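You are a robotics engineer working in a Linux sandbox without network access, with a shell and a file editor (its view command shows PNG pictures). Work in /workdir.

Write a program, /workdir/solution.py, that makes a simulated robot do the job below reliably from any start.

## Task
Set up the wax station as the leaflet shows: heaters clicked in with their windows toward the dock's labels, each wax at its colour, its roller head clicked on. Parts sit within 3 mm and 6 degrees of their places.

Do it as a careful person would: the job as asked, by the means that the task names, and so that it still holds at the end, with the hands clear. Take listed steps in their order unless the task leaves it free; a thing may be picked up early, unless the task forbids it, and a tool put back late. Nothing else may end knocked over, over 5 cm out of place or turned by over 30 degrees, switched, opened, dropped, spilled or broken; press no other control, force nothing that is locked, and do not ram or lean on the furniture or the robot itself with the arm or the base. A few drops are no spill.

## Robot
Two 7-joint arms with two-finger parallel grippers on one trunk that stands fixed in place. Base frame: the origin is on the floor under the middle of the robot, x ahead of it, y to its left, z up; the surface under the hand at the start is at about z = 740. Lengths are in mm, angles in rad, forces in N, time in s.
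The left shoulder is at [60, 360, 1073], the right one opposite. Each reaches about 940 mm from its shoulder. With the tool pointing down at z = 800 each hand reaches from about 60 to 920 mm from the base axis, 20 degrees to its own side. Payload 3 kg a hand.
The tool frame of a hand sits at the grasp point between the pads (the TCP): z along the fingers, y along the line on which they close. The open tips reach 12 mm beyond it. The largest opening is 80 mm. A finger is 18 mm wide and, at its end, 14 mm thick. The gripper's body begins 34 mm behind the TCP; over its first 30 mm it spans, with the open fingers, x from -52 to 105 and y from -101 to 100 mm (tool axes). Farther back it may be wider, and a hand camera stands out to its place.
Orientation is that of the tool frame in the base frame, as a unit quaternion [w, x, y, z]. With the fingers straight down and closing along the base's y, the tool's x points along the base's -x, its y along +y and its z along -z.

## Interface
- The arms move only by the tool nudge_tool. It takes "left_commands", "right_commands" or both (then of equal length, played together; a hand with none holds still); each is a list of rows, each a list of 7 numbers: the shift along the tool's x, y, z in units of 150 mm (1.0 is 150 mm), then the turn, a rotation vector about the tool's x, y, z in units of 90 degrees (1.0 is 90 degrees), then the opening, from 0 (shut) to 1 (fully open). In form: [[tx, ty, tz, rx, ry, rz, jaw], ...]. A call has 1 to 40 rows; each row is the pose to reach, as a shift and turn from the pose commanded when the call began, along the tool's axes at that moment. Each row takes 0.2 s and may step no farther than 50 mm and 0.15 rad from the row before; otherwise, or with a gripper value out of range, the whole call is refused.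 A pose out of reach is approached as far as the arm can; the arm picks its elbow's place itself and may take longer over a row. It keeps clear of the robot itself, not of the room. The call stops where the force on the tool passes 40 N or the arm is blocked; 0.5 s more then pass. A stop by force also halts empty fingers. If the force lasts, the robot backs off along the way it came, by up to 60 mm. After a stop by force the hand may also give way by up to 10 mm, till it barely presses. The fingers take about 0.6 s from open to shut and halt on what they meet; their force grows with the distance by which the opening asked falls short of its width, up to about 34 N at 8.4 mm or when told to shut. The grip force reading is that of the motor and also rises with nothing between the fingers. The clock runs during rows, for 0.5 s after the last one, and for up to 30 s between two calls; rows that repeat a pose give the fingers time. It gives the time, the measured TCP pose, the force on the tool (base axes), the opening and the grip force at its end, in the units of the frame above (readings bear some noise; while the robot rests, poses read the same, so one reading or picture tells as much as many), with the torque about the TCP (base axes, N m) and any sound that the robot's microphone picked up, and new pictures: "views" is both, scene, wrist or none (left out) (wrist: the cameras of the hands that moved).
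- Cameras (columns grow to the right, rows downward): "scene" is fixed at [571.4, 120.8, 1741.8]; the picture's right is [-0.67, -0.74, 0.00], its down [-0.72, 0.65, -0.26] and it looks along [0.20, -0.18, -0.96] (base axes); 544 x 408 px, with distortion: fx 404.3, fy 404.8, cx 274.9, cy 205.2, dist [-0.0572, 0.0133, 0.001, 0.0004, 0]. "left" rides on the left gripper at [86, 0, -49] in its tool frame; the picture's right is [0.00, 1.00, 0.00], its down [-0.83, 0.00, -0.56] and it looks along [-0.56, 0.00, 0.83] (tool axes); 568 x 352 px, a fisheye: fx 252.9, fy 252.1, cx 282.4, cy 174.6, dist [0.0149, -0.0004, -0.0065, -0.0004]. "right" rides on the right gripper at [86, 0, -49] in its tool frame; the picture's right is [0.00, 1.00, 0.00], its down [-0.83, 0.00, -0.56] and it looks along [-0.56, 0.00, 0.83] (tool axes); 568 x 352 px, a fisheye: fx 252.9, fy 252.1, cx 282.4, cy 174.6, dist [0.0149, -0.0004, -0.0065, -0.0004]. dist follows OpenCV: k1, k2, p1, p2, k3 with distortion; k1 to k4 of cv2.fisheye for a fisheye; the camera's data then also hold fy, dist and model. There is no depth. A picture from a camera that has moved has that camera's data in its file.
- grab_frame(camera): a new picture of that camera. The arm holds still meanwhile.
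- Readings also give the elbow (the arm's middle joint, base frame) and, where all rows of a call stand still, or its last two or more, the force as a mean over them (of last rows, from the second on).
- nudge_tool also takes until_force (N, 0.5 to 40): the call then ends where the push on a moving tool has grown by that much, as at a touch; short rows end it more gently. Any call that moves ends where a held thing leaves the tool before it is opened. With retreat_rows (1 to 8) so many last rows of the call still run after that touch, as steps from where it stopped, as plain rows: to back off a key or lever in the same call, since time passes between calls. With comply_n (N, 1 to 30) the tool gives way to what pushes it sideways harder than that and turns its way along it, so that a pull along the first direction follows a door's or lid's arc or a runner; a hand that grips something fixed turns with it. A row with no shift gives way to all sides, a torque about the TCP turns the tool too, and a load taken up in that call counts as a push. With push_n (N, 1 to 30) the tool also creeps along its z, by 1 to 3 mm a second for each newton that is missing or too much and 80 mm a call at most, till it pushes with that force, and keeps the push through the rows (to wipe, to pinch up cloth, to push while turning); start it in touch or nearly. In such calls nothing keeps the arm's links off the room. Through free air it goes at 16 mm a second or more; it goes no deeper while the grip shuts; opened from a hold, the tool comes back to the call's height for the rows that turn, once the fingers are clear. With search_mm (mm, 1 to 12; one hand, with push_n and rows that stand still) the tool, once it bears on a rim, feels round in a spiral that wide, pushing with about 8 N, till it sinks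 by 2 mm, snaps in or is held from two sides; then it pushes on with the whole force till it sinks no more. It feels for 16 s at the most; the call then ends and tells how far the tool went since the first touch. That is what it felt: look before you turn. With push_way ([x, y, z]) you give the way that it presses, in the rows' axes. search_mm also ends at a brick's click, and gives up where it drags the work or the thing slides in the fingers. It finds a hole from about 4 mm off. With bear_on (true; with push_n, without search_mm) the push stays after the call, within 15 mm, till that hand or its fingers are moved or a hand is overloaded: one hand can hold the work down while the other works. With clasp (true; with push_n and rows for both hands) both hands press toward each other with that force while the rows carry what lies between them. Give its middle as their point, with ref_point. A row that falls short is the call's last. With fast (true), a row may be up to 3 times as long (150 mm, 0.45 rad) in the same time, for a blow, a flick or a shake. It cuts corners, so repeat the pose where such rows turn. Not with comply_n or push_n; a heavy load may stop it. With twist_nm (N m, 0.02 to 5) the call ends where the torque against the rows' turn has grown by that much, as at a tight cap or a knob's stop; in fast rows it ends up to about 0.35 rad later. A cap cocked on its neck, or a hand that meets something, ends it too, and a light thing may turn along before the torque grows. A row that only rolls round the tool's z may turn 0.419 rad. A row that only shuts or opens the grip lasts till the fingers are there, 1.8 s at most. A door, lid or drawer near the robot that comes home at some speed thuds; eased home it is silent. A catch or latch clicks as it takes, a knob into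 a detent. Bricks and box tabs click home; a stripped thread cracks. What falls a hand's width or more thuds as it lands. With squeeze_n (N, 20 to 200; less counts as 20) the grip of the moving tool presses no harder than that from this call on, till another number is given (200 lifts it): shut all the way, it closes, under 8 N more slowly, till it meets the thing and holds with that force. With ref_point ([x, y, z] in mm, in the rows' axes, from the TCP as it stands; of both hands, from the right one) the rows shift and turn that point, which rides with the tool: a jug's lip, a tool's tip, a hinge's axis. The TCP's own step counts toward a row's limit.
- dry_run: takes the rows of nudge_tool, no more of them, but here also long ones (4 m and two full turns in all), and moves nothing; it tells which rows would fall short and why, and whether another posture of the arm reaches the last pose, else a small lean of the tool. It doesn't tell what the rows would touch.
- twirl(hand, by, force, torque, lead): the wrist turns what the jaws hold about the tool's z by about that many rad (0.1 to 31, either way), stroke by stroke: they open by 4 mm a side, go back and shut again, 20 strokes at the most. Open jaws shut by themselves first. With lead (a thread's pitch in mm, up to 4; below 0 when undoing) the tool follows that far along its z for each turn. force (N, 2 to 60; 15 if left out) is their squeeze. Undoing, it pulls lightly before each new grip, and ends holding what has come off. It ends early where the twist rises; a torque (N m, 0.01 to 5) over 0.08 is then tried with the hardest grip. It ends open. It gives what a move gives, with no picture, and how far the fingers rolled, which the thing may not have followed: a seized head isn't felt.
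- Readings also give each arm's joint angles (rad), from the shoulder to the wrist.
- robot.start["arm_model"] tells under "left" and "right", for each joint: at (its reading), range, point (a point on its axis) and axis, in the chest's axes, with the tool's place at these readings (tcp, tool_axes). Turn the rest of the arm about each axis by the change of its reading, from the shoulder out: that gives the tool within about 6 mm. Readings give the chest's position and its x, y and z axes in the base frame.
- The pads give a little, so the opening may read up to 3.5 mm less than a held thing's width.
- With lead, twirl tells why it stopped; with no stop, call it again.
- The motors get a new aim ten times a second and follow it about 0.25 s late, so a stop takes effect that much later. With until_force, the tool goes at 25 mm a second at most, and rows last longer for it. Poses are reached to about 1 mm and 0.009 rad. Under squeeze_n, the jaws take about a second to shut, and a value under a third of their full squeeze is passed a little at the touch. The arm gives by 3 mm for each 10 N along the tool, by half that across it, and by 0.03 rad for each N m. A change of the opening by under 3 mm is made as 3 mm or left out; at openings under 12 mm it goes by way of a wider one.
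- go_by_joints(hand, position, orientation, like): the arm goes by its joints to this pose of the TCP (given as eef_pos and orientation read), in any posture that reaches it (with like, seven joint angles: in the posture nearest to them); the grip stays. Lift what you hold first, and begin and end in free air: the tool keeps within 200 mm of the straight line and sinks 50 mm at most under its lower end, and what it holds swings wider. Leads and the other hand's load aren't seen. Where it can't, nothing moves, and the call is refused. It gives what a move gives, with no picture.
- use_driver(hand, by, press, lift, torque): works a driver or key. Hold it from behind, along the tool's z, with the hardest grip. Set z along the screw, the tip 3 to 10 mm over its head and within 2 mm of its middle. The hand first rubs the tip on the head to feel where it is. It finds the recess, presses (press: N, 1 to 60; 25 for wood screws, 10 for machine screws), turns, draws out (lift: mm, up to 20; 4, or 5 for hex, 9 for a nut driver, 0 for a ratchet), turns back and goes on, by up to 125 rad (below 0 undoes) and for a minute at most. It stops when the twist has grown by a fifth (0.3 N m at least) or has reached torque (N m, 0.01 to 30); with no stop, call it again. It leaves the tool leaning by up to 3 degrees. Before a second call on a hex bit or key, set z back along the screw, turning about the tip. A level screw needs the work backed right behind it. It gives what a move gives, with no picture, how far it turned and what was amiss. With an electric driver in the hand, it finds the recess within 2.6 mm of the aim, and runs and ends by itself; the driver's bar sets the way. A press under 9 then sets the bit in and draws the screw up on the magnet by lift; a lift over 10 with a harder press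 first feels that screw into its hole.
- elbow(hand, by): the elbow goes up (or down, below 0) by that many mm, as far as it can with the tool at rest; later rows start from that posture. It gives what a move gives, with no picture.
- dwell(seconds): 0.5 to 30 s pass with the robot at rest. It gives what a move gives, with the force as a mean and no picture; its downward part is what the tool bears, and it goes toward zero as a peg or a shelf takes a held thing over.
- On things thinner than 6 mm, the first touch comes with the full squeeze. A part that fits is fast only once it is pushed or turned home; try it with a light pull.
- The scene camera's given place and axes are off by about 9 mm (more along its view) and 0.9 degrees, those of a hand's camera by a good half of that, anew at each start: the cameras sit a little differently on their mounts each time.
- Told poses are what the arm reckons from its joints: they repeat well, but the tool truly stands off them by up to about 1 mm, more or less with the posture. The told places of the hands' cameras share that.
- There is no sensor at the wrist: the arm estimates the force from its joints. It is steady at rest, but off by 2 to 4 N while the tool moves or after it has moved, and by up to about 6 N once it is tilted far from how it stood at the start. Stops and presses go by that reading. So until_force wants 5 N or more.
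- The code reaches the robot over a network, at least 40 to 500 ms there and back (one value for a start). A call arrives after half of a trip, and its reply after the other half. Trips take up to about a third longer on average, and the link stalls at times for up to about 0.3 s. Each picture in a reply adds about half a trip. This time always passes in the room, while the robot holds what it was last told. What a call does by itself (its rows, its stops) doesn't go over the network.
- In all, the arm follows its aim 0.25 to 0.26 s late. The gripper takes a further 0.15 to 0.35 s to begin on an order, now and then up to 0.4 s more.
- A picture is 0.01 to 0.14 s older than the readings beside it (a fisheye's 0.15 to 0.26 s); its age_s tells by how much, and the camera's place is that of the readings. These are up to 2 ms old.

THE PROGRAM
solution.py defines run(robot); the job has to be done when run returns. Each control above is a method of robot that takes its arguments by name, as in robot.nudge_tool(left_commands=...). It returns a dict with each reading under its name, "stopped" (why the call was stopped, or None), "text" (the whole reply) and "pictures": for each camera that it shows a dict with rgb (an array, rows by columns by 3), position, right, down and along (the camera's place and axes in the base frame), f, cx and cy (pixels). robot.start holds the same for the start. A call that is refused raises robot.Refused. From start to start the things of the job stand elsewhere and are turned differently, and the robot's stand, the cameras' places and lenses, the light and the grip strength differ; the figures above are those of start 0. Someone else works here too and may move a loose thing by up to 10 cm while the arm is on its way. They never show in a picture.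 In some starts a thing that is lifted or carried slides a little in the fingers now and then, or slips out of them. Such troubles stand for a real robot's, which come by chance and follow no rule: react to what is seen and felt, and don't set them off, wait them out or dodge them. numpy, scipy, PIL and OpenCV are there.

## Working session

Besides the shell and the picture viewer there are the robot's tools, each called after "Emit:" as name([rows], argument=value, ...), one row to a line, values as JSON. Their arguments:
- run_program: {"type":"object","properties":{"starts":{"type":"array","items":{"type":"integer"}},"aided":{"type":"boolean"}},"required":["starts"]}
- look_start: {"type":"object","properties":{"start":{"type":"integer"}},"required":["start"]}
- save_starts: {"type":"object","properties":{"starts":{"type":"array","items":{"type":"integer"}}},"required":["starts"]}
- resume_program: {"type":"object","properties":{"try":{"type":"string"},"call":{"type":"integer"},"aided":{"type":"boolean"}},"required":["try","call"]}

Start 0 reads:
clock: 0.0
left_eef_pos: [556.1, 165.6, 1067.8]
left_orientation: [0.0, 0.0, 1.0, 0.0]
left_contact_force: [0.0, 0.0, 0.0]
left_moment: [0.0, 0.0, 0.0]
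left_opening: 80.0
left_finger_force: 0.1
left_joint angles: [0.291, -0.04, 0.08, 2.126, 0.003, 1.056, 0.37]
left_elbow: [124.0, 334.0, 1392.0]
right_eef_pos: [637.0, -280.3, 1046.5]
right_orientation: [0.0, 0.0, 1.0, 0.0]
right_contact_force: [0.0, 0.0, 0.0]
right_moment: [0.0, 0.0, 0.0]
right_opening: 80.0
right_finger_force: 0.0
right_joint angles: [0.098, 0.126, 0.042, 1.976, -0.005, 1.042, 0.141]
right_elbow: [180.0, -345.1, 1375.7]
chest position: [-0.0, -0.1, 1073.0]
chest axes: [[1.0, 0.0, 0.0], [0.0, 1.0, 0.0], [0.0, 0.0, 1.0]]
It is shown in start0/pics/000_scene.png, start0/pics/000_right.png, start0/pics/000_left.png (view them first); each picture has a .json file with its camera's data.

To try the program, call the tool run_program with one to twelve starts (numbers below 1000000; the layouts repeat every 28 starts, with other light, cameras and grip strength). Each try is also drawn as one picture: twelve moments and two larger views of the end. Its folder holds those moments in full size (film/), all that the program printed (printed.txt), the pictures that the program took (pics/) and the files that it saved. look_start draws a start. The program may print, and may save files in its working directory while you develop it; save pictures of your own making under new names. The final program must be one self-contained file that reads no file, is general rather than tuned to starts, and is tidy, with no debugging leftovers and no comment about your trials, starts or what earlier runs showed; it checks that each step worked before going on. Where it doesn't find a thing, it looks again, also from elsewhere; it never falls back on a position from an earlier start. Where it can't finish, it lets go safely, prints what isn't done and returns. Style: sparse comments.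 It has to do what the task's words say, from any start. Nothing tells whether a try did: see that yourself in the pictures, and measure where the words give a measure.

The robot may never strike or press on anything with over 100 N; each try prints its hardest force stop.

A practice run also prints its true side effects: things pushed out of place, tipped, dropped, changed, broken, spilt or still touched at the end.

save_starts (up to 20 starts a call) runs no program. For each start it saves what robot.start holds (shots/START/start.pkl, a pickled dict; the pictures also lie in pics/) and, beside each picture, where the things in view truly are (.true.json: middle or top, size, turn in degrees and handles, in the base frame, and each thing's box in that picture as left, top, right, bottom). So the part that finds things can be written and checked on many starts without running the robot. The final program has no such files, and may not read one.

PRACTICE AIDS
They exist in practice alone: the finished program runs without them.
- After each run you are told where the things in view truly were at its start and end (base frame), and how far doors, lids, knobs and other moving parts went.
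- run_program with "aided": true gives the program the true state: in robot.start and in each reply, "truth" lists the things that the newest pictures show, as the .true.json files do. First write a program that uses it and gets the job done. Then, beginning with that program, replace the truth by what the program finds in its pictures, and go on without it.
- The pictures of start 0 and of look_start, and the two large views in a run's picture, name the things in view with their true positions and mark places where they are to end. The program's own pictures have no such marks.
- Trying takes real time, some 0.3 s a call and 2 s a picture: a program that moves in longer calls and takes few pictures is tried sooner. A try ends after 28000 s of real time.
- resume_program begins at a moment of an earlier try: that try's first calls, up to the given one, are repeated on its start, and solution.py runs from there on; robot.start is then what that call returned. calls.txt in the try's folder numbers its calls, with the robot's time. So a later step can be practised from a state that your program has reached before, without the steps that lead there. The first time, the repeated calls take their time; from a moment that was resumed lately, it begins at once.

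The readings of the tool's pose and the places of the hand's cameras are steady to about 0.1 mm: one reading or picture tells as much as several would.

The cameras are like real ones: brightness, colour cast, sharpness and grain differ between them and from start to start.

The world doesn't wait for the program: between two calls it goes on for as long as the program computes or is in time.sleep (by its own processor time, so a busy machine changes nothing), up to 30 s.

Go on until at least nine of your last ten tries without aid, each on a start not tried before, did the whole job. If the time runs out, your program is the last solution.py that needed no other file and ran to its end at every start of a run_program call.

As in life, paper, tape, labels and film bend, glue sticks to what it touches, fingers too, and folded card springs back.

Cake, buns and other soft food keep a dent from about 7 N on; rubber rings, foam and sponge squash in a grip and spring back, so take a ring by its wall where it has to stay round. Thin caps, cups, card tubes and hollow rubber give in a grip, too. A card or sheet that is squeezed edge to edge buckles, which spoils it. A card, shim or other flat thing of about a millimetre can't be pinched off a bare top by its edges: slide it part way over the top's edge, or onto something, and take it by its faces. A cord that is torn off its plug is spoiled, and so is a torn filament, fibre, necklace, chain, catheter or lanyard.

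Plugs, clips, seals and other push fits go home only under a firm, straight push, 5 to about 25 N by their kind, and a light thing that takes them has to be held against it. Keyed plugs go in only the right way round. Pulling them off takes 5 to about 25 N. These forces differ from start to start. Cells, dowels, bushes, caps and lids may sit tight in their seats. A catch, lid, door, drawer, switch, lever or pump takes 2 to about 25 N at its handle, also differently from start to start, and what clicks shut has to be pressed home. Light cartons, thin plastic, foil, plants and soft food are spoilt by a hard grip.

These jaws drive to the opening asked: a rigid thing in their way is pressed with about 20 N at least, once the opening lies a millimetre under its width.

```bash
cd /workdir; ls -laR . | head -50; for f in start0/pics/*.json; do echo $f; cat $f; echo; done; nproc; free -g; python3 -c "import cv2, scipy, numpy; print(cv2.__version__, scipy.__version__, numpy.__version__)"
```

```text
.:
total 16
drwxr-xr-x  4 agent agent 4096 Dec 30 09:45 .
drwxr-xr-x 22 root  root  4096 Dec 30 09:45 ..
drwxr-xr-x  2 agent agent 4096 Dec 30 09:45 pics
drwxr-xr-x  3 agent agent 4096 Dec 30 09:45 start0

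./pics:
total 8
drwxr-xr-x 2 agent agent 4096 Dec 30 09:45 .
drwxr-xr-x 4 agent agent 4096 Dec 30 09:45 ..

./start0:
total 12
drwxr-xr-x 3 agent agent 4096 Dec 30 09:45 .
drwxr-xr-x 4 agent agent 4096 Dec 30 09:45 ..
drwxr-xr-x 2 agent agent 4096 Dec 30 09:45 pics

./start0/pics:
total 980
drwxr-xr-x 2 agent agent   4096 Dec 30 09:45 .
drwxr-xr-x 3 agent agent   4096 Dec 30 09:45 ..
-rw-r--r-- 1 agent agent    272 Jan  1  1970 000_left.json
-rw-r--r-- 1 agent agent 322528 Jan  1  1970 000_left.png
-rw-r--r-- 1 agent agent    271 Jan  1  1970 000_right.json
-rw-r--r-- 1 agent agent 300079 Jan  1  1970 000_right.png
-rw-r--r-- 1 agent agent    274 Jan  1  1970 000_scene.json
-rw-r--r-- 1 agent agent 352454 Jan  1  1970 000_scene.png
start0/pics/000_left.json
{"position": [469.8, 165.7, 1116.8], "right": [0.0004, 1.0, 0.0001], "down": [0.8269, -0.0004, 0.5623], "along": [0.5623, -0.0001, -0.8269], "f": 252.9, "cx": 282.4, "cy": 174.6, "fy": 252.1, "dist": [0.0149, -0.0004, -0.0065, -0.0004], "model": "fisheye", "age_s": 0.232}
start0/pics/000_right.json
{"position": [551.2, -280.0, 1095.5], "right": [0.0001, 1.0, 0.0002], "down": [0.8271, -0.0002, 0.5621], "along": [0.5621, 0.0002, -0.8271], "f": 252.9, "cx": 282.4, "cy": 174.6, "fy": 252.1, "dist": [0.0149, -0.0004, -0.0065, -0.0004], "model": "fisheye", "age_s": 0.23}
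start0/pics/000_scene.json
{"position": [571.4, 120.8, 1741.8], "right": [-0.6706, -0.7418, 0.0], "down": [-0.7153, 0.6467, -0.2647], "along": [0.1964, -0.1775, -0.9643], "f": 404.3, "cx": 274.9, "cy": 205.2, "fy": 404.8, "dist": [-0.0572, 0.0133, 0.001, 0.0004, 0], "model": "radial", "age_s": 0.089}
2
               total        used        free      shared  buff/cache   available
Mem:               3           0           3           0           0           3
Swap:              0           0           0
4.12.0 1.16.1 2.3.5
```

View /workdir/start0/pics/000_scene.png

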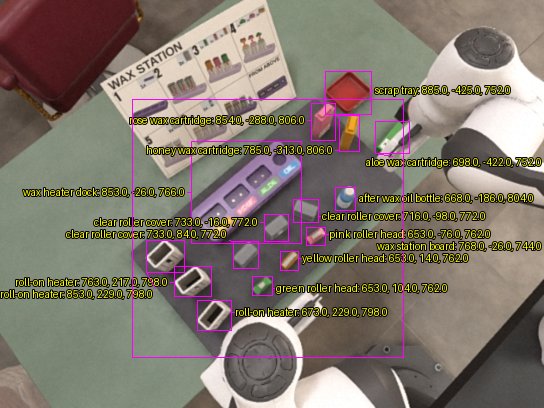

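View /workdir/start0/pics/000_right.png

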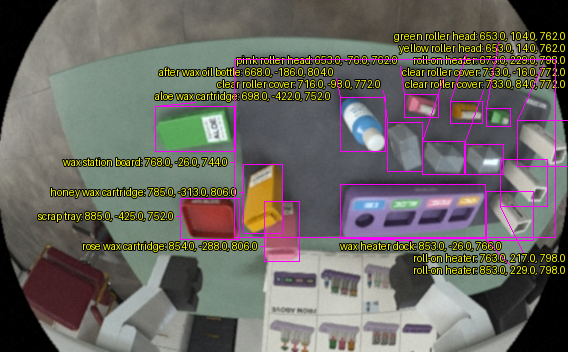

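View /workdir/start0/pics/000_left.png

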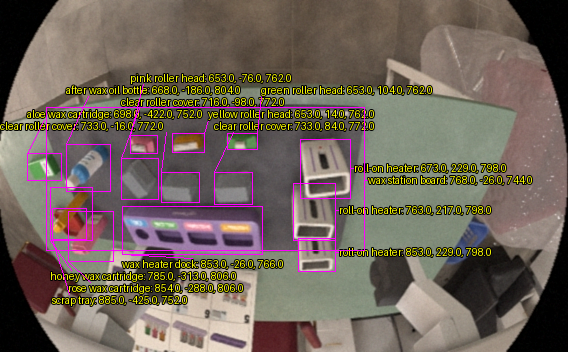

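Emit:
save_starts(starts=[0,1,2,3,4,5,6,7,8,9,10,11,12,13])

```text
shots/0: start.pkl, pics/000_scene.true.json, pics/000_right.true.json, pics/000_left.true.json
shots/1: start.pkl, pics/000_scene.true.json, pics/000_right.true.json, pics/000_left.true.json
shots/2: start.pkl, pics/000_scene.true.json, pics/000_right.true.json, pics/000_left.true.json
shots/3: start.pkl, pics/000_scene.true.json, pics/000_right.true.json, pics/000_left.true.json
shots/4: start.pkl, pics/000_scene.true.json, pics/000_right.true.json, pics/000_left.true.json
shots/5: start.pkl, pics/000_scene.true.json, pics/000_right.true.json, pics/000_left.true.json
shots/6: start.pkl, pics/000_scene.true.json, pics/000_right.true.json, pics/000_left.true.json
shots/7: start.pkl, pics/000_scene.true.json, pics/000_right.true.json, pics/000_left.true.json
shots/8: start.pkl, pics/000_scene.true.json, pics/000_right.true.json, pics/000_left.true.json
shots/9: start.pkl, pics/000_scene.true.json, pics/000_right.true.json, pics/000_left.true.json
shots/10: start.pkl, pics/000_scene.true.json, pics/000_right.true.json, pics/000_left.true.json
shots/11: start.pkl, pics/000_scene.true.json, pics/000_right.true.json, pics/000_left.true.json
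shots/12: start.pkl, pics/000_scene.true.json, pics/000_right.true.json, pics/000_left.true.json
shots/13: start.pkl, pics/000_scene.true.json, pics/000_right.true.json, pics/000_left.true.json
```

```bash
cd /workdir; ls -R shots | head -30
```

```text
shots:
0
1
10
11
12
13
2
3
4
5
6
7
8
9

shots/0:
pics
start.pkl

shots/0/pics:
000_left.json
000_left.png
000_left.true.json
000_right.json
000_right.png
000_right.true.json
000_scene.json
000_scene.png
000_scene.true.json
```

```bash
cd /workdir; cat shots/0/pics/000_scene.true.json; echo; python3 -c "
import pickle
d=pickle.load(open('shots/0/start.pkl','rb'))
for k,v in d.items():
    if k=='pictures':
        for c,p in v.items(): print(c,{a:(b if a!='rgb' else b.shape) for a,b in p.items()})
    else: print(k,':',v)
"
```

```text
{"time_s": 0.0, "things": [{"name": "wax heater dock", "centre": [853.0, -26.0, 766.0], "size": [300.0, 100.0, 36.0], "yaw": -90.0, "tilt": 0, "foot_top_z": [748.0, 784.0], "box": [191, 141, 301, 243]}, {"name": "honey wax cartridge", "centre": [785.0, -313.0, 806.0], "size": [49.0, 24.0, 116.0], "yaw": -58.0, "tilt": 0, "foot_top_z": [748.0, 864.0], "box": [339, 115, 359, 151]}, {"name": "clear roller cover", "centre": [733.0, 84.0, 772.0], "size": [56.0, 31.0, 48.0], "yaw": -86.0, "tilt": 0, "foot_top_z": [748.0, 796.0], "box": [233, 241, 258, 268]}, {"name": "rose wax cartridge", "centre": [854.0, -288.0, 806.0], "size": [49.0, 24.0, 116.0], "yaw": -86.0, "tilt": 0, "foot_top_z": [748.0, 864.0], "box": [311, 103, 335, 140]}, {"name": "clear roller cover", "centre": [733.0, -16.0, 772.0], "size": [56.0, 31.0, 48.0], "yaw": -93.0, "tilt": 0, "foot_top_z": [748.0, 796.0], "box": [264, 214, 288, 241]}, {"name": "aloe wax cartridge", "centre": [698.0, -422.0, 752.0], "size": [49.0, 24.0, 116.0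], "yaw": -173.0, "tilt": 90, "foot_top_z": [740.0, 764.0], "box": [375, 121, 409, 153]}, {"name": "clear roller cover", "centre": [716.0, -98.0, 772.0], "size": [56.0, 31.0, 48.0], "yaw": -154.0, "tilt": 0, "foot_top_z": [748.0, 796.0], "box": [293, 199, 318, 222]}, {"name": "after wax oil bottle", "centre": [668.0, -186.0, 804.0], "size": [34.0, 34.0, 112.0], "yaw": -90.0, "tilt": 0, "foot_top_z": [748.0, 860.0], "box": [335, 187, 355, 210]}, {"name": "roll-on heater", "centre": [673.0, 229.0, 798.0], "size": [60.0, 36.0, 100.0], "yaw": -82.0, "tilt": 0, "foot_top_z": [748.0, 848.0], "box": [197, 300, 231, 330]}, {"name": "yellow roller head", "centre": [653.0, 14.0, 762.0], "size": [46.0, 22.0, 28.0], "yaw": -85.0, "tilt": 0, "foot_top_z": [748.0, 776.0], "box": [280, 251, 298, 270]}, {"name": "roll-on heater", "centre": [763.0, 217.0, 798.0], "size": [60.0, 36.0, 100.0], "yaw": -95.0, "tilt": 0, "foot_top_z": [748.0, 848.0], "box": [174, 266, 211, 296]}, {"name": "pink roller head", "centre": [653.0, -76.0, 762.0], "size": [46.0, 22.0, 28.0], "yaw": -98.0, "tilt": 0, "foot_top_z": [748.0, 776.0], "box": [306, 227, 325, 245]}, {"name": "roll-on heater", "centre": [853.0, 229.0, 798.0], "size": [60.0, 36.0, 100.0], "yaw": -87.0, "tilt": 0, "foot_top_z": [748.0, 848.0], "box": [146, 240, 184, 272]}, {"name": "green roller head", "centre": [653.0, 104.0, 762.0], "size": [46.0, 22.0, 28.0], "yaw": -90.0, "tilt": 0, "foot_top_z": [748.0, 776.0], "box": [252, 276, 272, 295]}, {"name": "scrap tray", "centre": [885.0, -425.0, 752.0], "size": [100.0, 90.0, 24.0], "yaw": -90.0, "tilt": 0, "foot_top_z": [740.0, 764.0], "box": [325, 71, 371, 114]}, {"name": "wax station board", "centre": [768.0, -26.0, 744.0], "size": [650.0, 340.0, 8.0], "yaw": -90.0, "tilt": 0, "foot_top_z": [740.0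, 748.0], "box": [132, 99, 403, 357]}]}
stopped : None
text : clock: 0.0
left_eef_pos: [556.1, 165.6, 1067.8]
left_orientation: [0.0, 0.0, 1.0, 0.0]
left_contact_force: [0.0, 0.0, 0.0]
left_moment: [0.0, 0.0, 0.0]
left_opening: 80.0
left_finger_force: 0.1
left_joint angles: [0.291, -0.04, 0.08, 2.126, 0.003, 1.056, 0.37]
left_elbow: [124.0, 334.0, 1392.0]
right_eef_pos: [637.0, -280.3, 1046.5]
right_orientation: [0.0, 0.0, 1.0, 0.0]
right_contact_force: [0.0, 0.0, 0.0]
right_moment: [0.0, 0.0, 0.0]
right_opening: 80.0
right_finger_force: 0.0
right_joint angles: [0.098, 0.126, 0.042, 1.976, -0.005, 1.042, 0.141]
right_elbow: [180.0, -345.1, 1375.7]
chest position: [-0.0, -0.1, 1073.0]
chest axes: [[1.0, 0.0, 0.0], [0.0, 1.0, 0.0], [0.0, 0.0, 1.0]]
clock : 0.0
left_eef_pos : [556.1, 165.6, 1067.8]
left_orientation : [0.0, 0.0, 1.0, 0.0]
left_contact_force : [0.0, 0.0, 0.0]
left_moment : [0.0, 0.0, 0.0]
left_opening : 80.0
left_finger_force : 0.1
left_joint angles : [0.291, -0.04, 0.08, 2.126, 0.003, 1.056, 0.37]
left_elbow : [124.0, 334.0, 1392.0]
right_eef_pos : [637.0, -280.3, 1046.5]
right_orientation : [0.0, 0.0, 1.0, 0.0]
right_contact_force : [0.0, 0.0, 0.0]
right_moment : [0.0, 0.0, 0.0]
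right_opening : 80.0
right_finger_force : 0.0
right_joint angles : [0.098, 0.126, 0.042, 1.976, -0.005, 1.042, 0.141]
right_elbow : [180.0, -345.1, 1375.7]
chest position : [-0.0, -0.1, 1073.0]
chest axes : [[1.0, 0.0, 0.0], [0.0, 1.0, 0.0], [0.0, 0.0, 1.0]]
scene {'position': array([ 571.4,  120.8, 1741.8]), 'right': array([-0.6706, -0.7418,  0.    ]), 'down': array([-0.7153,  0.6467, -0.2647]), 'along': array([ 0.1964, -0.1775, -0.9643]), 'f': 404.3, 'cx': 274.9, 'cy': 205.2, 'fy': 404.8, 'dist': array([-0.0572,  0.0133,  0.001 ,  0.0004,  0.    ]), 'model': 'radial', 'age_s': 0.089, 'rgb': (408, 544, 3)}
right {'position': array([ 551.2, -280. , 1095.5]), 'right': array([1.e-04, 1.e+00, 2.e-04]), 'down': array([ 8.271e-01, -2.000e-04,  5.621e-01]), 'along': array([ 5.621e-01,  2.000e-04, -8.271e-01]), 'f': 252.9, 'cx': 282.4, 'cy': 174.6, 'fy': 252.1, 'dist': array([ 0.0149, -0.0004, -0.0065, -0.0004]), 'model': 'fisheye', 'age_s': 0.23, 'rgb': (352, 568, 3)}
left {'position': array([ 469.8,  165.7, 1116.8]), 'right': array([4.e-04, 1.e+00, 1.e-04]), 'down': array([ 8.269e-01, -4.000e-04,  5.623e-01]), 'along': array([ 5.623e-01, -1.000e-04, -8.269e-01]), 'f': 252.9, 'cx': 282.4, 'cy': 174.6, 'fy': 252.1, 'dist': array([ 0.0149, -0.0004, -0.0065, -0.0004]), 'model': 'fisheye', 'age_s': 0.232, 'rgb': (352, 568, 3)}
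arm_model : {'left': {'at': [0.29217, -0.04067, 0.08029, 2.12616, 0.00401, 1.0554, 0.37018], 'range': [[-2.86234, 2.86234], [-1.72788, 1.72788], [-2.86234, 2.86234], [0.10472, 3.03687], [-2.86234, 2.86234], [-0.57596, 3.12414], [-3.64774, 2.07694]], 'point': [[60.0, 360.0, 0.0], [60.0, 360.0, 0.0], [47.7, 363.7, 315.7], [124.5, 333.7, 319.1], [473.8, 197.7, 201.8], [473.8, 197.7, 201.8], [555.9, 165.8, 94.8]], 'axis': [[0.0, 0.0, -1.0], [0.288, 0.9576, 0.0], [0.0389, -0.0117, -0.9992], [0.3638, 0.9315, 0.0033], [-0.8113, 0.3151, 0.4924], [0.3619, 0.9322, -0.0003], [-0.0003, 0.0004, 1.0]], 'slides': [False, False, False, False, False, False, False], 'tcp': [555.9, 165.8, -5.2], 'tool_axes': [[-1.0, 0.0002, -0.0003], [0.0002, 1.0, -0.0004], [0.0003, -0.0004, -1.0]]}, 'right': {'at': [0.09774, 0.12549, 0.04136, 1.97519, -0.00611, 1.04126, 0.14155], 'range': [[-2.86234, 2.86234], [-1.72788, 1.72788], [-2.86234, 2.86234], [0.10472, 3.03687], [-2.86234, 2.86234], [-0.57596, 3.12414], [-3.64774, 2.07694]], 'point': [[60.0, -360.0, 0.0], [60.0, -360.0, 0.0], [99.3, -356.1, 313.5], [180.4, -344.8, 303.2], [549.8, -292.6, 180.4], [549.8, -292.6, 180.4], [636.9, -280.2, 73.4]], 'axis': [[0.0, 0.0, 1.0], [-0.0975, 0.9952, 0.0], [0.1245, 0.0122, 0.9921], [-0.1382, 0.9904, 0.0052], [0.8543, 0.1219, -0.5052], [-0.1412, 0.99, 0.0], [-0.0002, -0.0001, -1.0]], 'slides': [False, False, False, False, False, False, False], 'tcp': [636.9, -280.2, -26.6], 'tool_axes': [[-1.0, -0.0002, 0.0002], [-0.0002, 1.0, -0.0001], [-0.0002, -0.0001, -1.0]]}}
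```

Emit:
save_starts(starts=[14,15,16,17,18,19,20,21,22,23,24,25,26,27])

```text
shots/14: start.pkl, pics/000_scene.true.json, pics/000_right.true.json, pics/000_left.true.json
shots/15: start.pkl, pics/000_scene.true.json, pics/000_right.true.json, pics/000_left.true.json
shots/16: start.pkl, pics/000_scene.true.json, pics/000_right.true.json, pics/000_left.true.json
shots/17: start.pkl, pics/000_scene.true.json, pics/000_right.true.json, pics/000_left.true.json
shots/18: start.pkl, pics/000_scene.true.json, pics/000_right.true.json, pics/000_left.true.json
shots/19: start.pkl, pics/000_scene.true.json, pics/000_right.true.json, pics/000_left.true.json
shots/20: start.pkl, pics/000_scene.true.json, pics/000_right.true.json, pics/000_left.true.json
shots/21: start.pkl, pics/000_scene.true.json, pics/000_right.true.json, pics/000_left.true.json
shots/22: start.pkl, pics/000_scene.true.json, pics/000_right.true.json, pics/000_left.true.json
shots/23: start.pkl, pics/000_scene.true.json, pics/000_right.true.json, pics/000_left.true.json
shots/24: start.pkl, pics/000_scene.true.json, pics/000_right.true.json, pics/000_left.true.json
shots/25: start.pkl, pics/000_scene.true.json, pics/000_right.true.json, pics/000_left.true.json
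shots/26: start.pkl, pics/000_scene.true.json, pics/000_right.true.json, pics/000_left.true.json
shots/27: start.pkl, pics/000_scene.true.json, pics/000_right.true.json, pics/000_left.true.json
```

```bash
cd /workdir; mkdir -p dev view; cat > dev/mont.py <<'E'
import sys, cv2, numpy as np
def mont(files, out, cols=2, scale=1.0, labels=None):
    ims=[cv2.imread(f) if isinstance(f,str) else f for f in files]
    ims=[cv2.resize(i,None,fx=scale,fy=scale,interpolation=cv2.INTER_CUBIC) for i in ims]
    h=max(i.shape[0] for i in ims); w=max(i.shape[1] for i in ims)
    rows=(len(ims)+cols-1)//cols
    M=np.zeros((rows*h,cols*w,3),np.uint8)
    for k,i in enumerate(ims):
        r,c=divmod(k,cols); M[r*h:r*h+i.shape[0],c*w:c*w+i.shape[1]]=i
        if labels: cv2.putText(M,str(labels[k]),(c*w+3,r*h+14),0,0.5,(0,255,255),1)
    cv2.imwrite(out,M)
if __name__=='__main__':
    mont(sys.argv[4:],sys.argv[1],int(sys.argv[2]),float(sys.argv[3]),[f.split('/')[-1][:-4] for f in sys.argv[4:]])
E
python3 -c "
import sys; sys.path.insert(0,'dev')
from mont import *
mont([f'shots/{i}/pics/000_scene.png' for i in range(9)],'view/a.png',3,1.0,list(range(9)))
im=cv2.imread('shots/0/pics/000_scene.png')
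cv2.imwrite('view/b.png',cv2.resize(im[0:360,80:440],None,fx=3.5,fy=3.5,interpolation=cv2.INTER_CUBIC))
"
python3 - <<'E'
import json
for i in range(28):
    T={}
    for c in ['scene','left','right']:
        for t in json.load(open(f'/workdir/shots/{i}/pics/000_{c}.true.json'))['things']:
            T[(t['name'],tuple(t['centre']))]=t
    if i<6:
        print('---',i)
        for k in sorted(T): t=T[k]; print('  ',t['name'],t['centre'],t['size'],t['yaw'],t['tilt'])
E
```

```text
--- 0
   after wax oil bottle [668.0, -186.0, 804.0] [34.0, 34.0, 112.0] -90.0 0
   aloe wax cartridge [698.0, -422.0, 752.0] [49.0, 24.0, 116.0] -173.0 90
   clear roller cover [716.0, -98.0, 772.0] [56.0, 31.0, 48.0] -154.0 0
   clear roller cover [733.0, -16.0, 772.0] [56.0, 31.0, 48.0] -93.0 0
   clear roller cover [733.0, 84.0, 772.0] [56.0, 31.0, 48.0] -86.0 0
   green roller head [653.0, 104.0, 762.0] [46.0, 22.0, 28.0] -90.0 0
   honey wax cartridge [785.0, -313.0, 806.0] [49.0, 24.0, 116.0] -58.0 0
   pink roller head [653.0, -76.0, 762.0] [46.0, 22.0, 28.0] -98.0 0
   roll-on heater [673.0, 229.0, 798.0] [60.0, 36.0, 100.0] -82.0 0
   roll-on heater [763.0, 217.0, 798.0] [60.0, 36.0, 100.0] -95.0 0
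   roll-on heater [853.0, 229.0, 798.0] [60.0, 36.0, 100.0] -87.0 0
   rose wax cartridge [854.0, -288.0, 806.0] [49.0, 24.0, 116.0] -86.0 0
   scrap tray [885.0, -425.0, 752.0] [100.0, 90.0, 24.0] -90.0 0
   wax heater dock [853.0, -26.0, 766.0] [300.0, 100.0, 36.0] -90.0 0
   wax station board [768.0, -26.0, 744.0] [650.0, 340.0, 8.0] -90.0 0
   yellow roller head [653.0, 14.0, 762.0] [46.0, 22.0, 28.0] -85.0 0
--- 1
   after wax oil bottle [657.0, -88.0, 804.0] [34.0, 34.0, 112.0] -90.0 0
   aloe wax cartridge [654.0, -246.0, 806.0] [49.0, 24.0, 116.0] -26.0 0
   clear roller cover [706.0, 119.0, 772.0] [56.0, 31.0, 48.0] 178.0 0
   clear roller cover [722.0, 182.0, 772.0] [56.0, 31.0, 48.0] -86.0 0
   clear roller cover [753.0, -5.0, 772.0] [56.0, 31.0, 48.0] -106.0 0
   green roller head [642.0, 202.0, 762.0] [46.0, 22.0, 28.0] -90.0 0
   honey wax cartridge [720.0, -224.0, 806.0] [49.0, 24.0, 116.0] -120.0 0
   pink roller head [642.0, 22.0, 762.0] [46.0, 22.0, 28.0] -98.0 0
   roll-on heater [662.0, 327.0, 798.0] [60.0, 36.0, 100.0] -82.0 0
   roll-on heater [752.0, 315.0, 798.0] [60.0, 36.0, 100.0] -95.0 0
   roll-on heater [842.0, 327.0, 798.0] [60.0, 36.0, 100.0] -87.0 0
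   rose wax cartridge [842.0, -190.0, 806.0] [49.0, 24.0, 116.0] -86.0 0
   scrap tray [885.0, -325.0, 752.0] [100.0, 90.0, 24.0] -90.0 0
   wax heater dock [842.0, 72.0, 766.0] [300.0, 100.0, 36.0] -90.0 0
   wax station board [757.0, 72.0, 744.0] [650.0, 340.0, 8.0] -90.0 0
   yellow roller head [642.0, 112.0, 762.0] [46.0, 22.0, 28.0] -85.0 0
--- 2
   after wax oil bottle [674.0, -166.0, 804.0] [34.0, 34.0, 112.0] -89.0 0
   aloe wax cartridge [667.0, -283.0, 806.0] [49.0, 24.0, 116.0] 35.0 0
   clear roller cover [733.0, 105.0, 772.0] [56.0, 31.0, 48.0] -85.0 0
   clear roller cover [738.0, -31.0, 772.0] [56.0, 31.0, 48.0] -149.0 0
   clear roller cover [753.0, -103.0, 772.0] [56.0, 31.0, 48.0] -96.0 0
   green roller head [653.0, 123.0, 762.0] [46.0, 22.0, 28.0] -89.0 0
   honey wax cartridge [741.0, -281.0, 806.0] [49.0, 24.0, 116.0] 91.0 0
   pink roller head [656.0, -57.0, 762.0] [46.0, 22.0, 28.0] -97.0 0
   roll-on heater [670.0, 249.0, 798.0] [60.0, 36.0, 100.0] -81.0 0
   roll-on heater [760.0, 238.0, 798.0] [60.0, 36.0, 100.0] -94.0 0
   roll-on heater [850.0, 252.0, 798.0] [60.0, 36.0, 100.0] -86.0 0
   rose wax cartridge [861.0, -265.0, 806.0] [49.0, 24.0, 116.0] -85.0 0
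   wax heater dock [855.0, -3.0, 766.0] [300.0, 100.0, 36.0] -89.0 0
   wax station board [770.0, -4.0, 744.0] [650.0, 340.0, 8.0] -89.0 0
   yellow roller head [654.0, 33.0, 762.0] [46.0, 22.0, 28.0] -84.0 0
--- 3
   after wax oil bottle [664.0, -137.0, 804.0] [34.0, 34.0, 112.0] -92.0 0
   aloe wax cartridge [616.0, -368.0, 752.0] [49.0, 24.0, 116.0] -29.0 90
   clear roller cover [736.0, 131.0, 772.0] [56.0, 31.0, 48.0] -88.0 0
   clear roller cover [739.0, -41.0, 772.0] [56.0, 31.0, 48.0] -179.0 0
   clear roller cover [756.0, 57.0, 772.0] [56.0, 31.0, 48.0] 118.0 0
   green roller head [657.0, 153.0, 762.0] [46.0, 22.0, 28.0] -92.0 0
   honey wax cartridge [775.0, -288.0, 806.0] [49.0, 24.0, 116.0] -102.0 0
   pink roller head [652.0, -27.0, 762.0] [46.0, 22.0, 28.0] -100.0 0
   roll-on heater [680.0, 277.0, 798.0] [60.0, 36.0, 100.0] -84.0 0
   roll-on heater [770.0, 263.0, 798.0] [60.0, 36.0, 100.0] -97.0 0
   roll-on heater [860.0, 272.0, 798.0] [60.0, 36.0, 100.0] -89.0 0
   rose wax cartridge [846.0, -244.0, 806.0] [49.0, 24.0, 116.0] -88.0 0
   scrap tray [885.0, -375.0, 752.0] [100.0, 90.0, 24.0] -90.0 0
   wax heater dock [853.0, 18.0, 766.0] [300.0, 100.0, 36.0] -92.0 0
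   yellow roller head [654.0, 63.0, 762.0] [46.0, 22.0, 28.0] -87.0 0
--- 4
   after wax oil bottle [670.0, -140.0, 804.0] [34.0, 34.0, 112.0] -90.0 0
   aloe wax cartridge [697.0, -273.0, 806.0] [49.0, 24.0, 116.0] -150.0 0
   clear roller cover [720.0, 44.0, 772.0] [56.0, 31.0, 48.0] 131.0 0
   clear roller cover [735.0, 130.0, 772.0] [56.0, 31.0, 48.0] -86.0 0
   clear roller cover [751.0, -42.0, 772.0] [56.0, 31.0, 48.0] 83.0 0
   green roller head [655.0, 150.0, 762.0] [46.0, 22.0, 28.0] -90.0 0
   honey wax cartridge [722.0, -375.0, 752.0] [49.0, 24.0, 116.0] 143.0 90
   pink roller head [655.0, -30.0, 762.0] [46.0, 22.0, 28.0] -98.0 0
   roll-on heater [675.0, 275.0, 798.0] [60.0, 36.0, 100.0] -82.0 0
   roll-on heater [765.0, 263.0, 798.0] [60.0, 36.0, 100.0] -95.0 0
   roll-on heater [855.0, 275.0, 798.0] [60.0, 36.0, 100.0] -87.0 0
   rose wax cartridge [855.0, -242.0, 806.0] [49.0, 24.0, 116.0] -86.0 0
   wax heater dock [855.0, 20.0, 766.0] [300.0, 100.0, 36.0] -90.0 0
   wax station board [770.0, 20.0, 744.0] [650.0, 340.0, 8.0] -90.0 0
   yellow roller head [655.0, 60.0, 762.0] [46.0, 22.0, 28.0] -85.0 0
--- 5
   after wax oil bottle [670.0, -190.0, 804.0] [34.0, 34.0, 112.0] -90.0 0
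   aloe wax cartridge [675.0, -280.0, 806.0] [49.0, 24.0, 116.0] -81.0 0
   clear roller cover [733.0, -104.0, 772.0] [56.0, 31.0, 48.0] 64.0 0
   clear roller cover [735.0, -20.0, 772.0] [56.0, 31.0, 48.0] -93.0 0
   clear roller cover [735.0, 80.0, 772.0] [56.0, 31.0, 48.0] -86.0 0
   green roller head [655.0, 100.0, 762.0] [46.0, 22.0, 28.0] -90.0 0
   honey wax cartridge [774.0, -323.0, 806.0] [49.0, 24.0, 116.0] -41.0 0
   pink roller head [655.0, -80.0, 762.0] [46.0, 22.0, 28.0] -98.0 0
   roll-on heater [675.0, 225.0, 798.0] [60.0, 36.0, 100.0] -82.0 0
   roll-on heater [765.0, 213.0, 798.0] [60.0, 36.0, 100.0] -95.0 0
   roll-on heater [855.0, 225.0, 798.0] [60.0, 36.0, 100.0] -87.0 0
   rose wax cartridge [855.0, -292.0, 806.0] [49.0, 24.0, 116.0] -86.0 0
   wax heater dock [855.0, -30.0, 766.0] [300.0, 100.0, 36.0] -90.0 0
   yellow roller head [655.0, 10.0, 762.0] [46.0, 22.0, 28.0] -85.0 0
```

View /workdir/view/a.png

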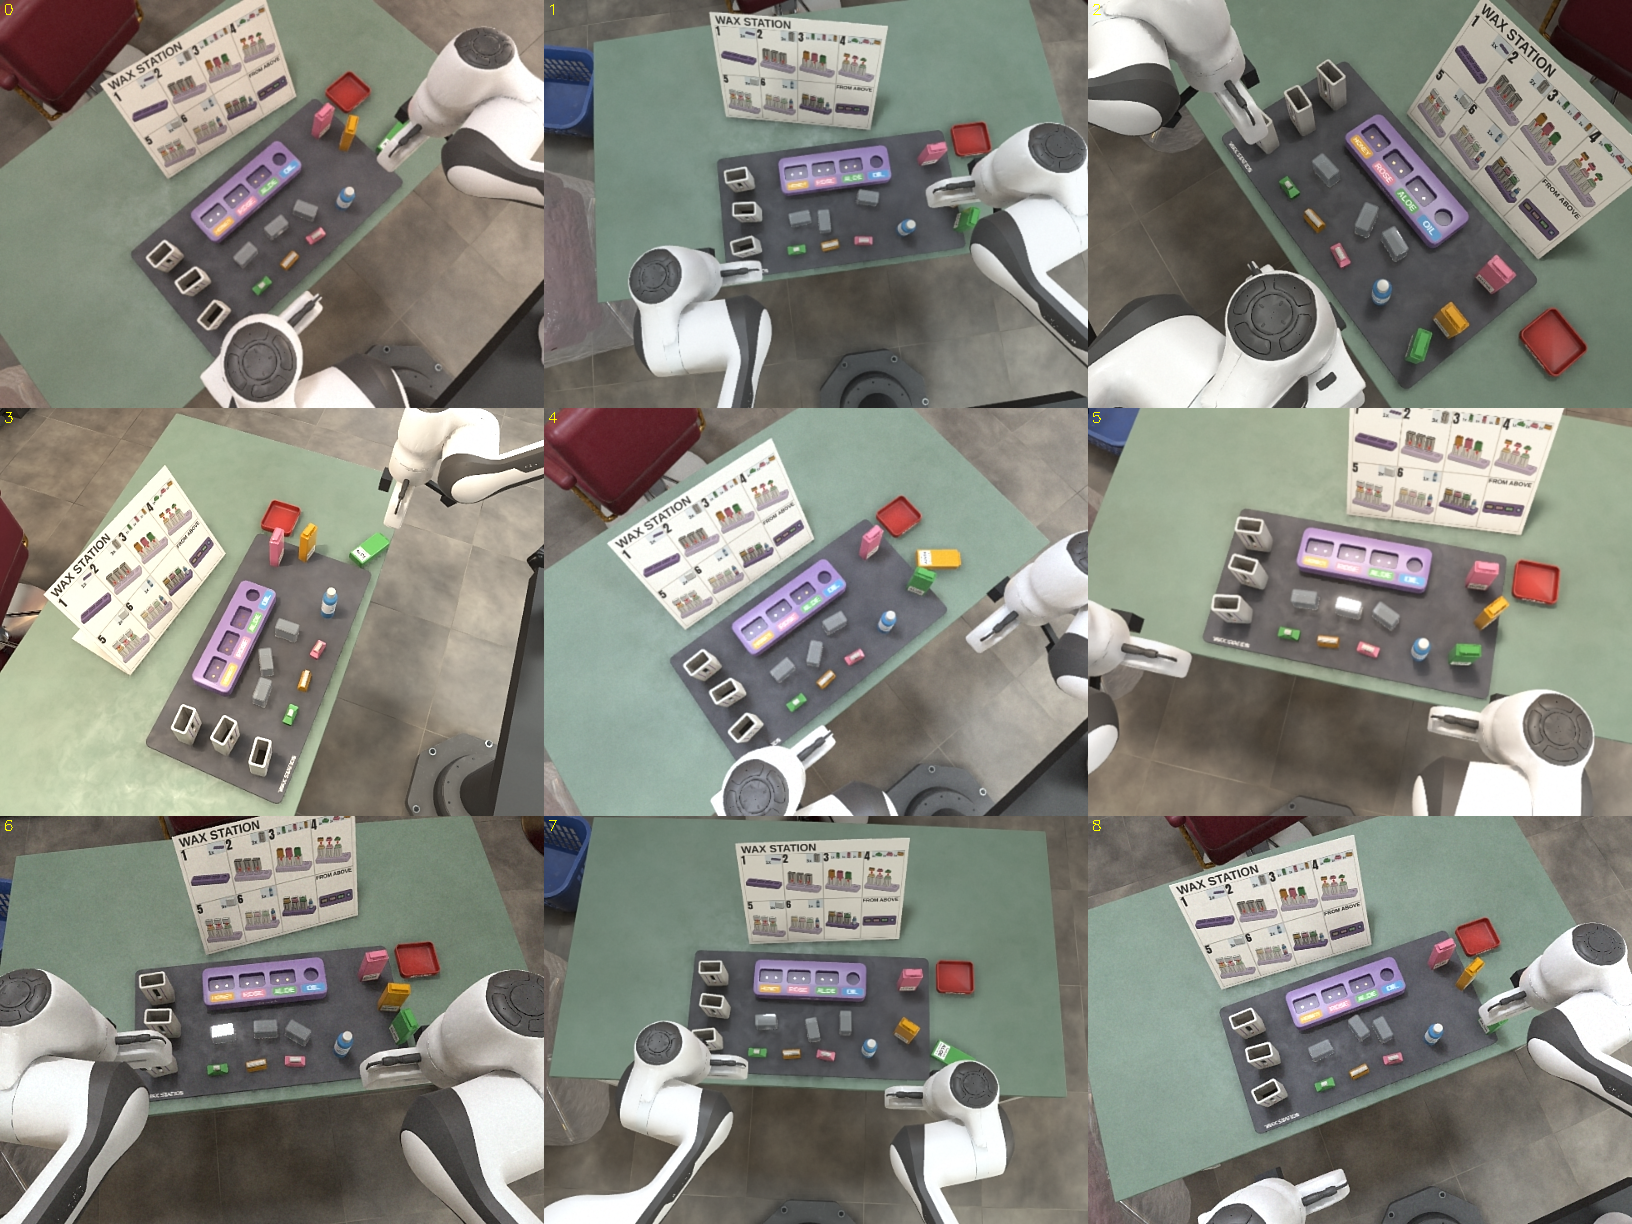

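View /workdir/view/b.png

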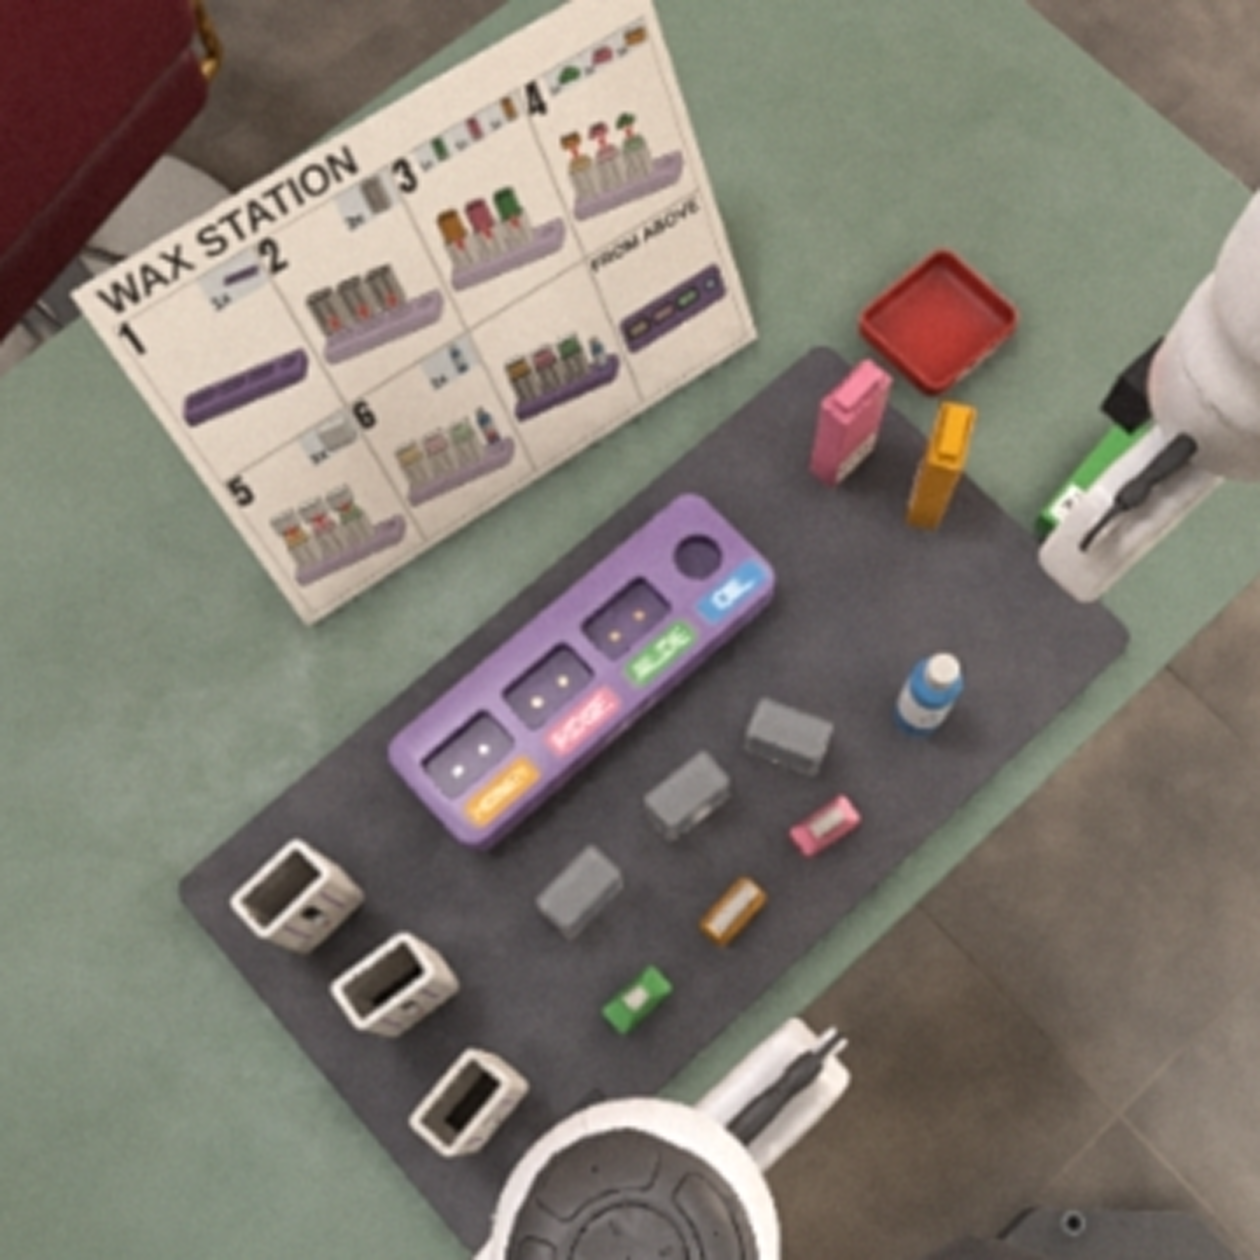

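Emit:
look_start(start=1)

```text
clock: 0.0
left_eef_pos: [585.2, 354.0, 1024.3]
left_orientation: [0.0, -0.002, 1.0, -0.001]
left_contact_force: [0.0, 0.0, 0.0]
left_moment: [0.0, 0.0, 0.0]
left_opening: 80.0
left_finger_force: 0.1
left_joint angles: [0.014, -0.014, -0.003, 2.213, 0.002, 0.942, 0.014]
left_elbow: [138.0, 359.0, 1390.2]
right_eef_pos: [669.7, -161.6, 1075.1]
right_orientation: [0.0, 0.0, 1.0, 0.0]
right_contact_force: [0.0, 0.0, 0.0]
right_moment: [0.0, 0.0, 0.0]
right_opening: 80.0
right_finger_force: 0.1
right_joint angles: [0.251, 0.283, 0.072, 1.682, -0.021, 1.178, 0.328]
right_elbow: [220.0, -312.9, 1354.0]
chest position: [-0.1, -0.2, 1073.1]
chest axes: [[1.0, 0.0, 0.0], [0.0, 1.0, 0.0], [0.0, 0.0, 1.0]]
pictures: runs/003_start1/pics/000_scene.png, runs/003_start1/pics/000_right.png, runs/003_start1/pics/000_left.png
```

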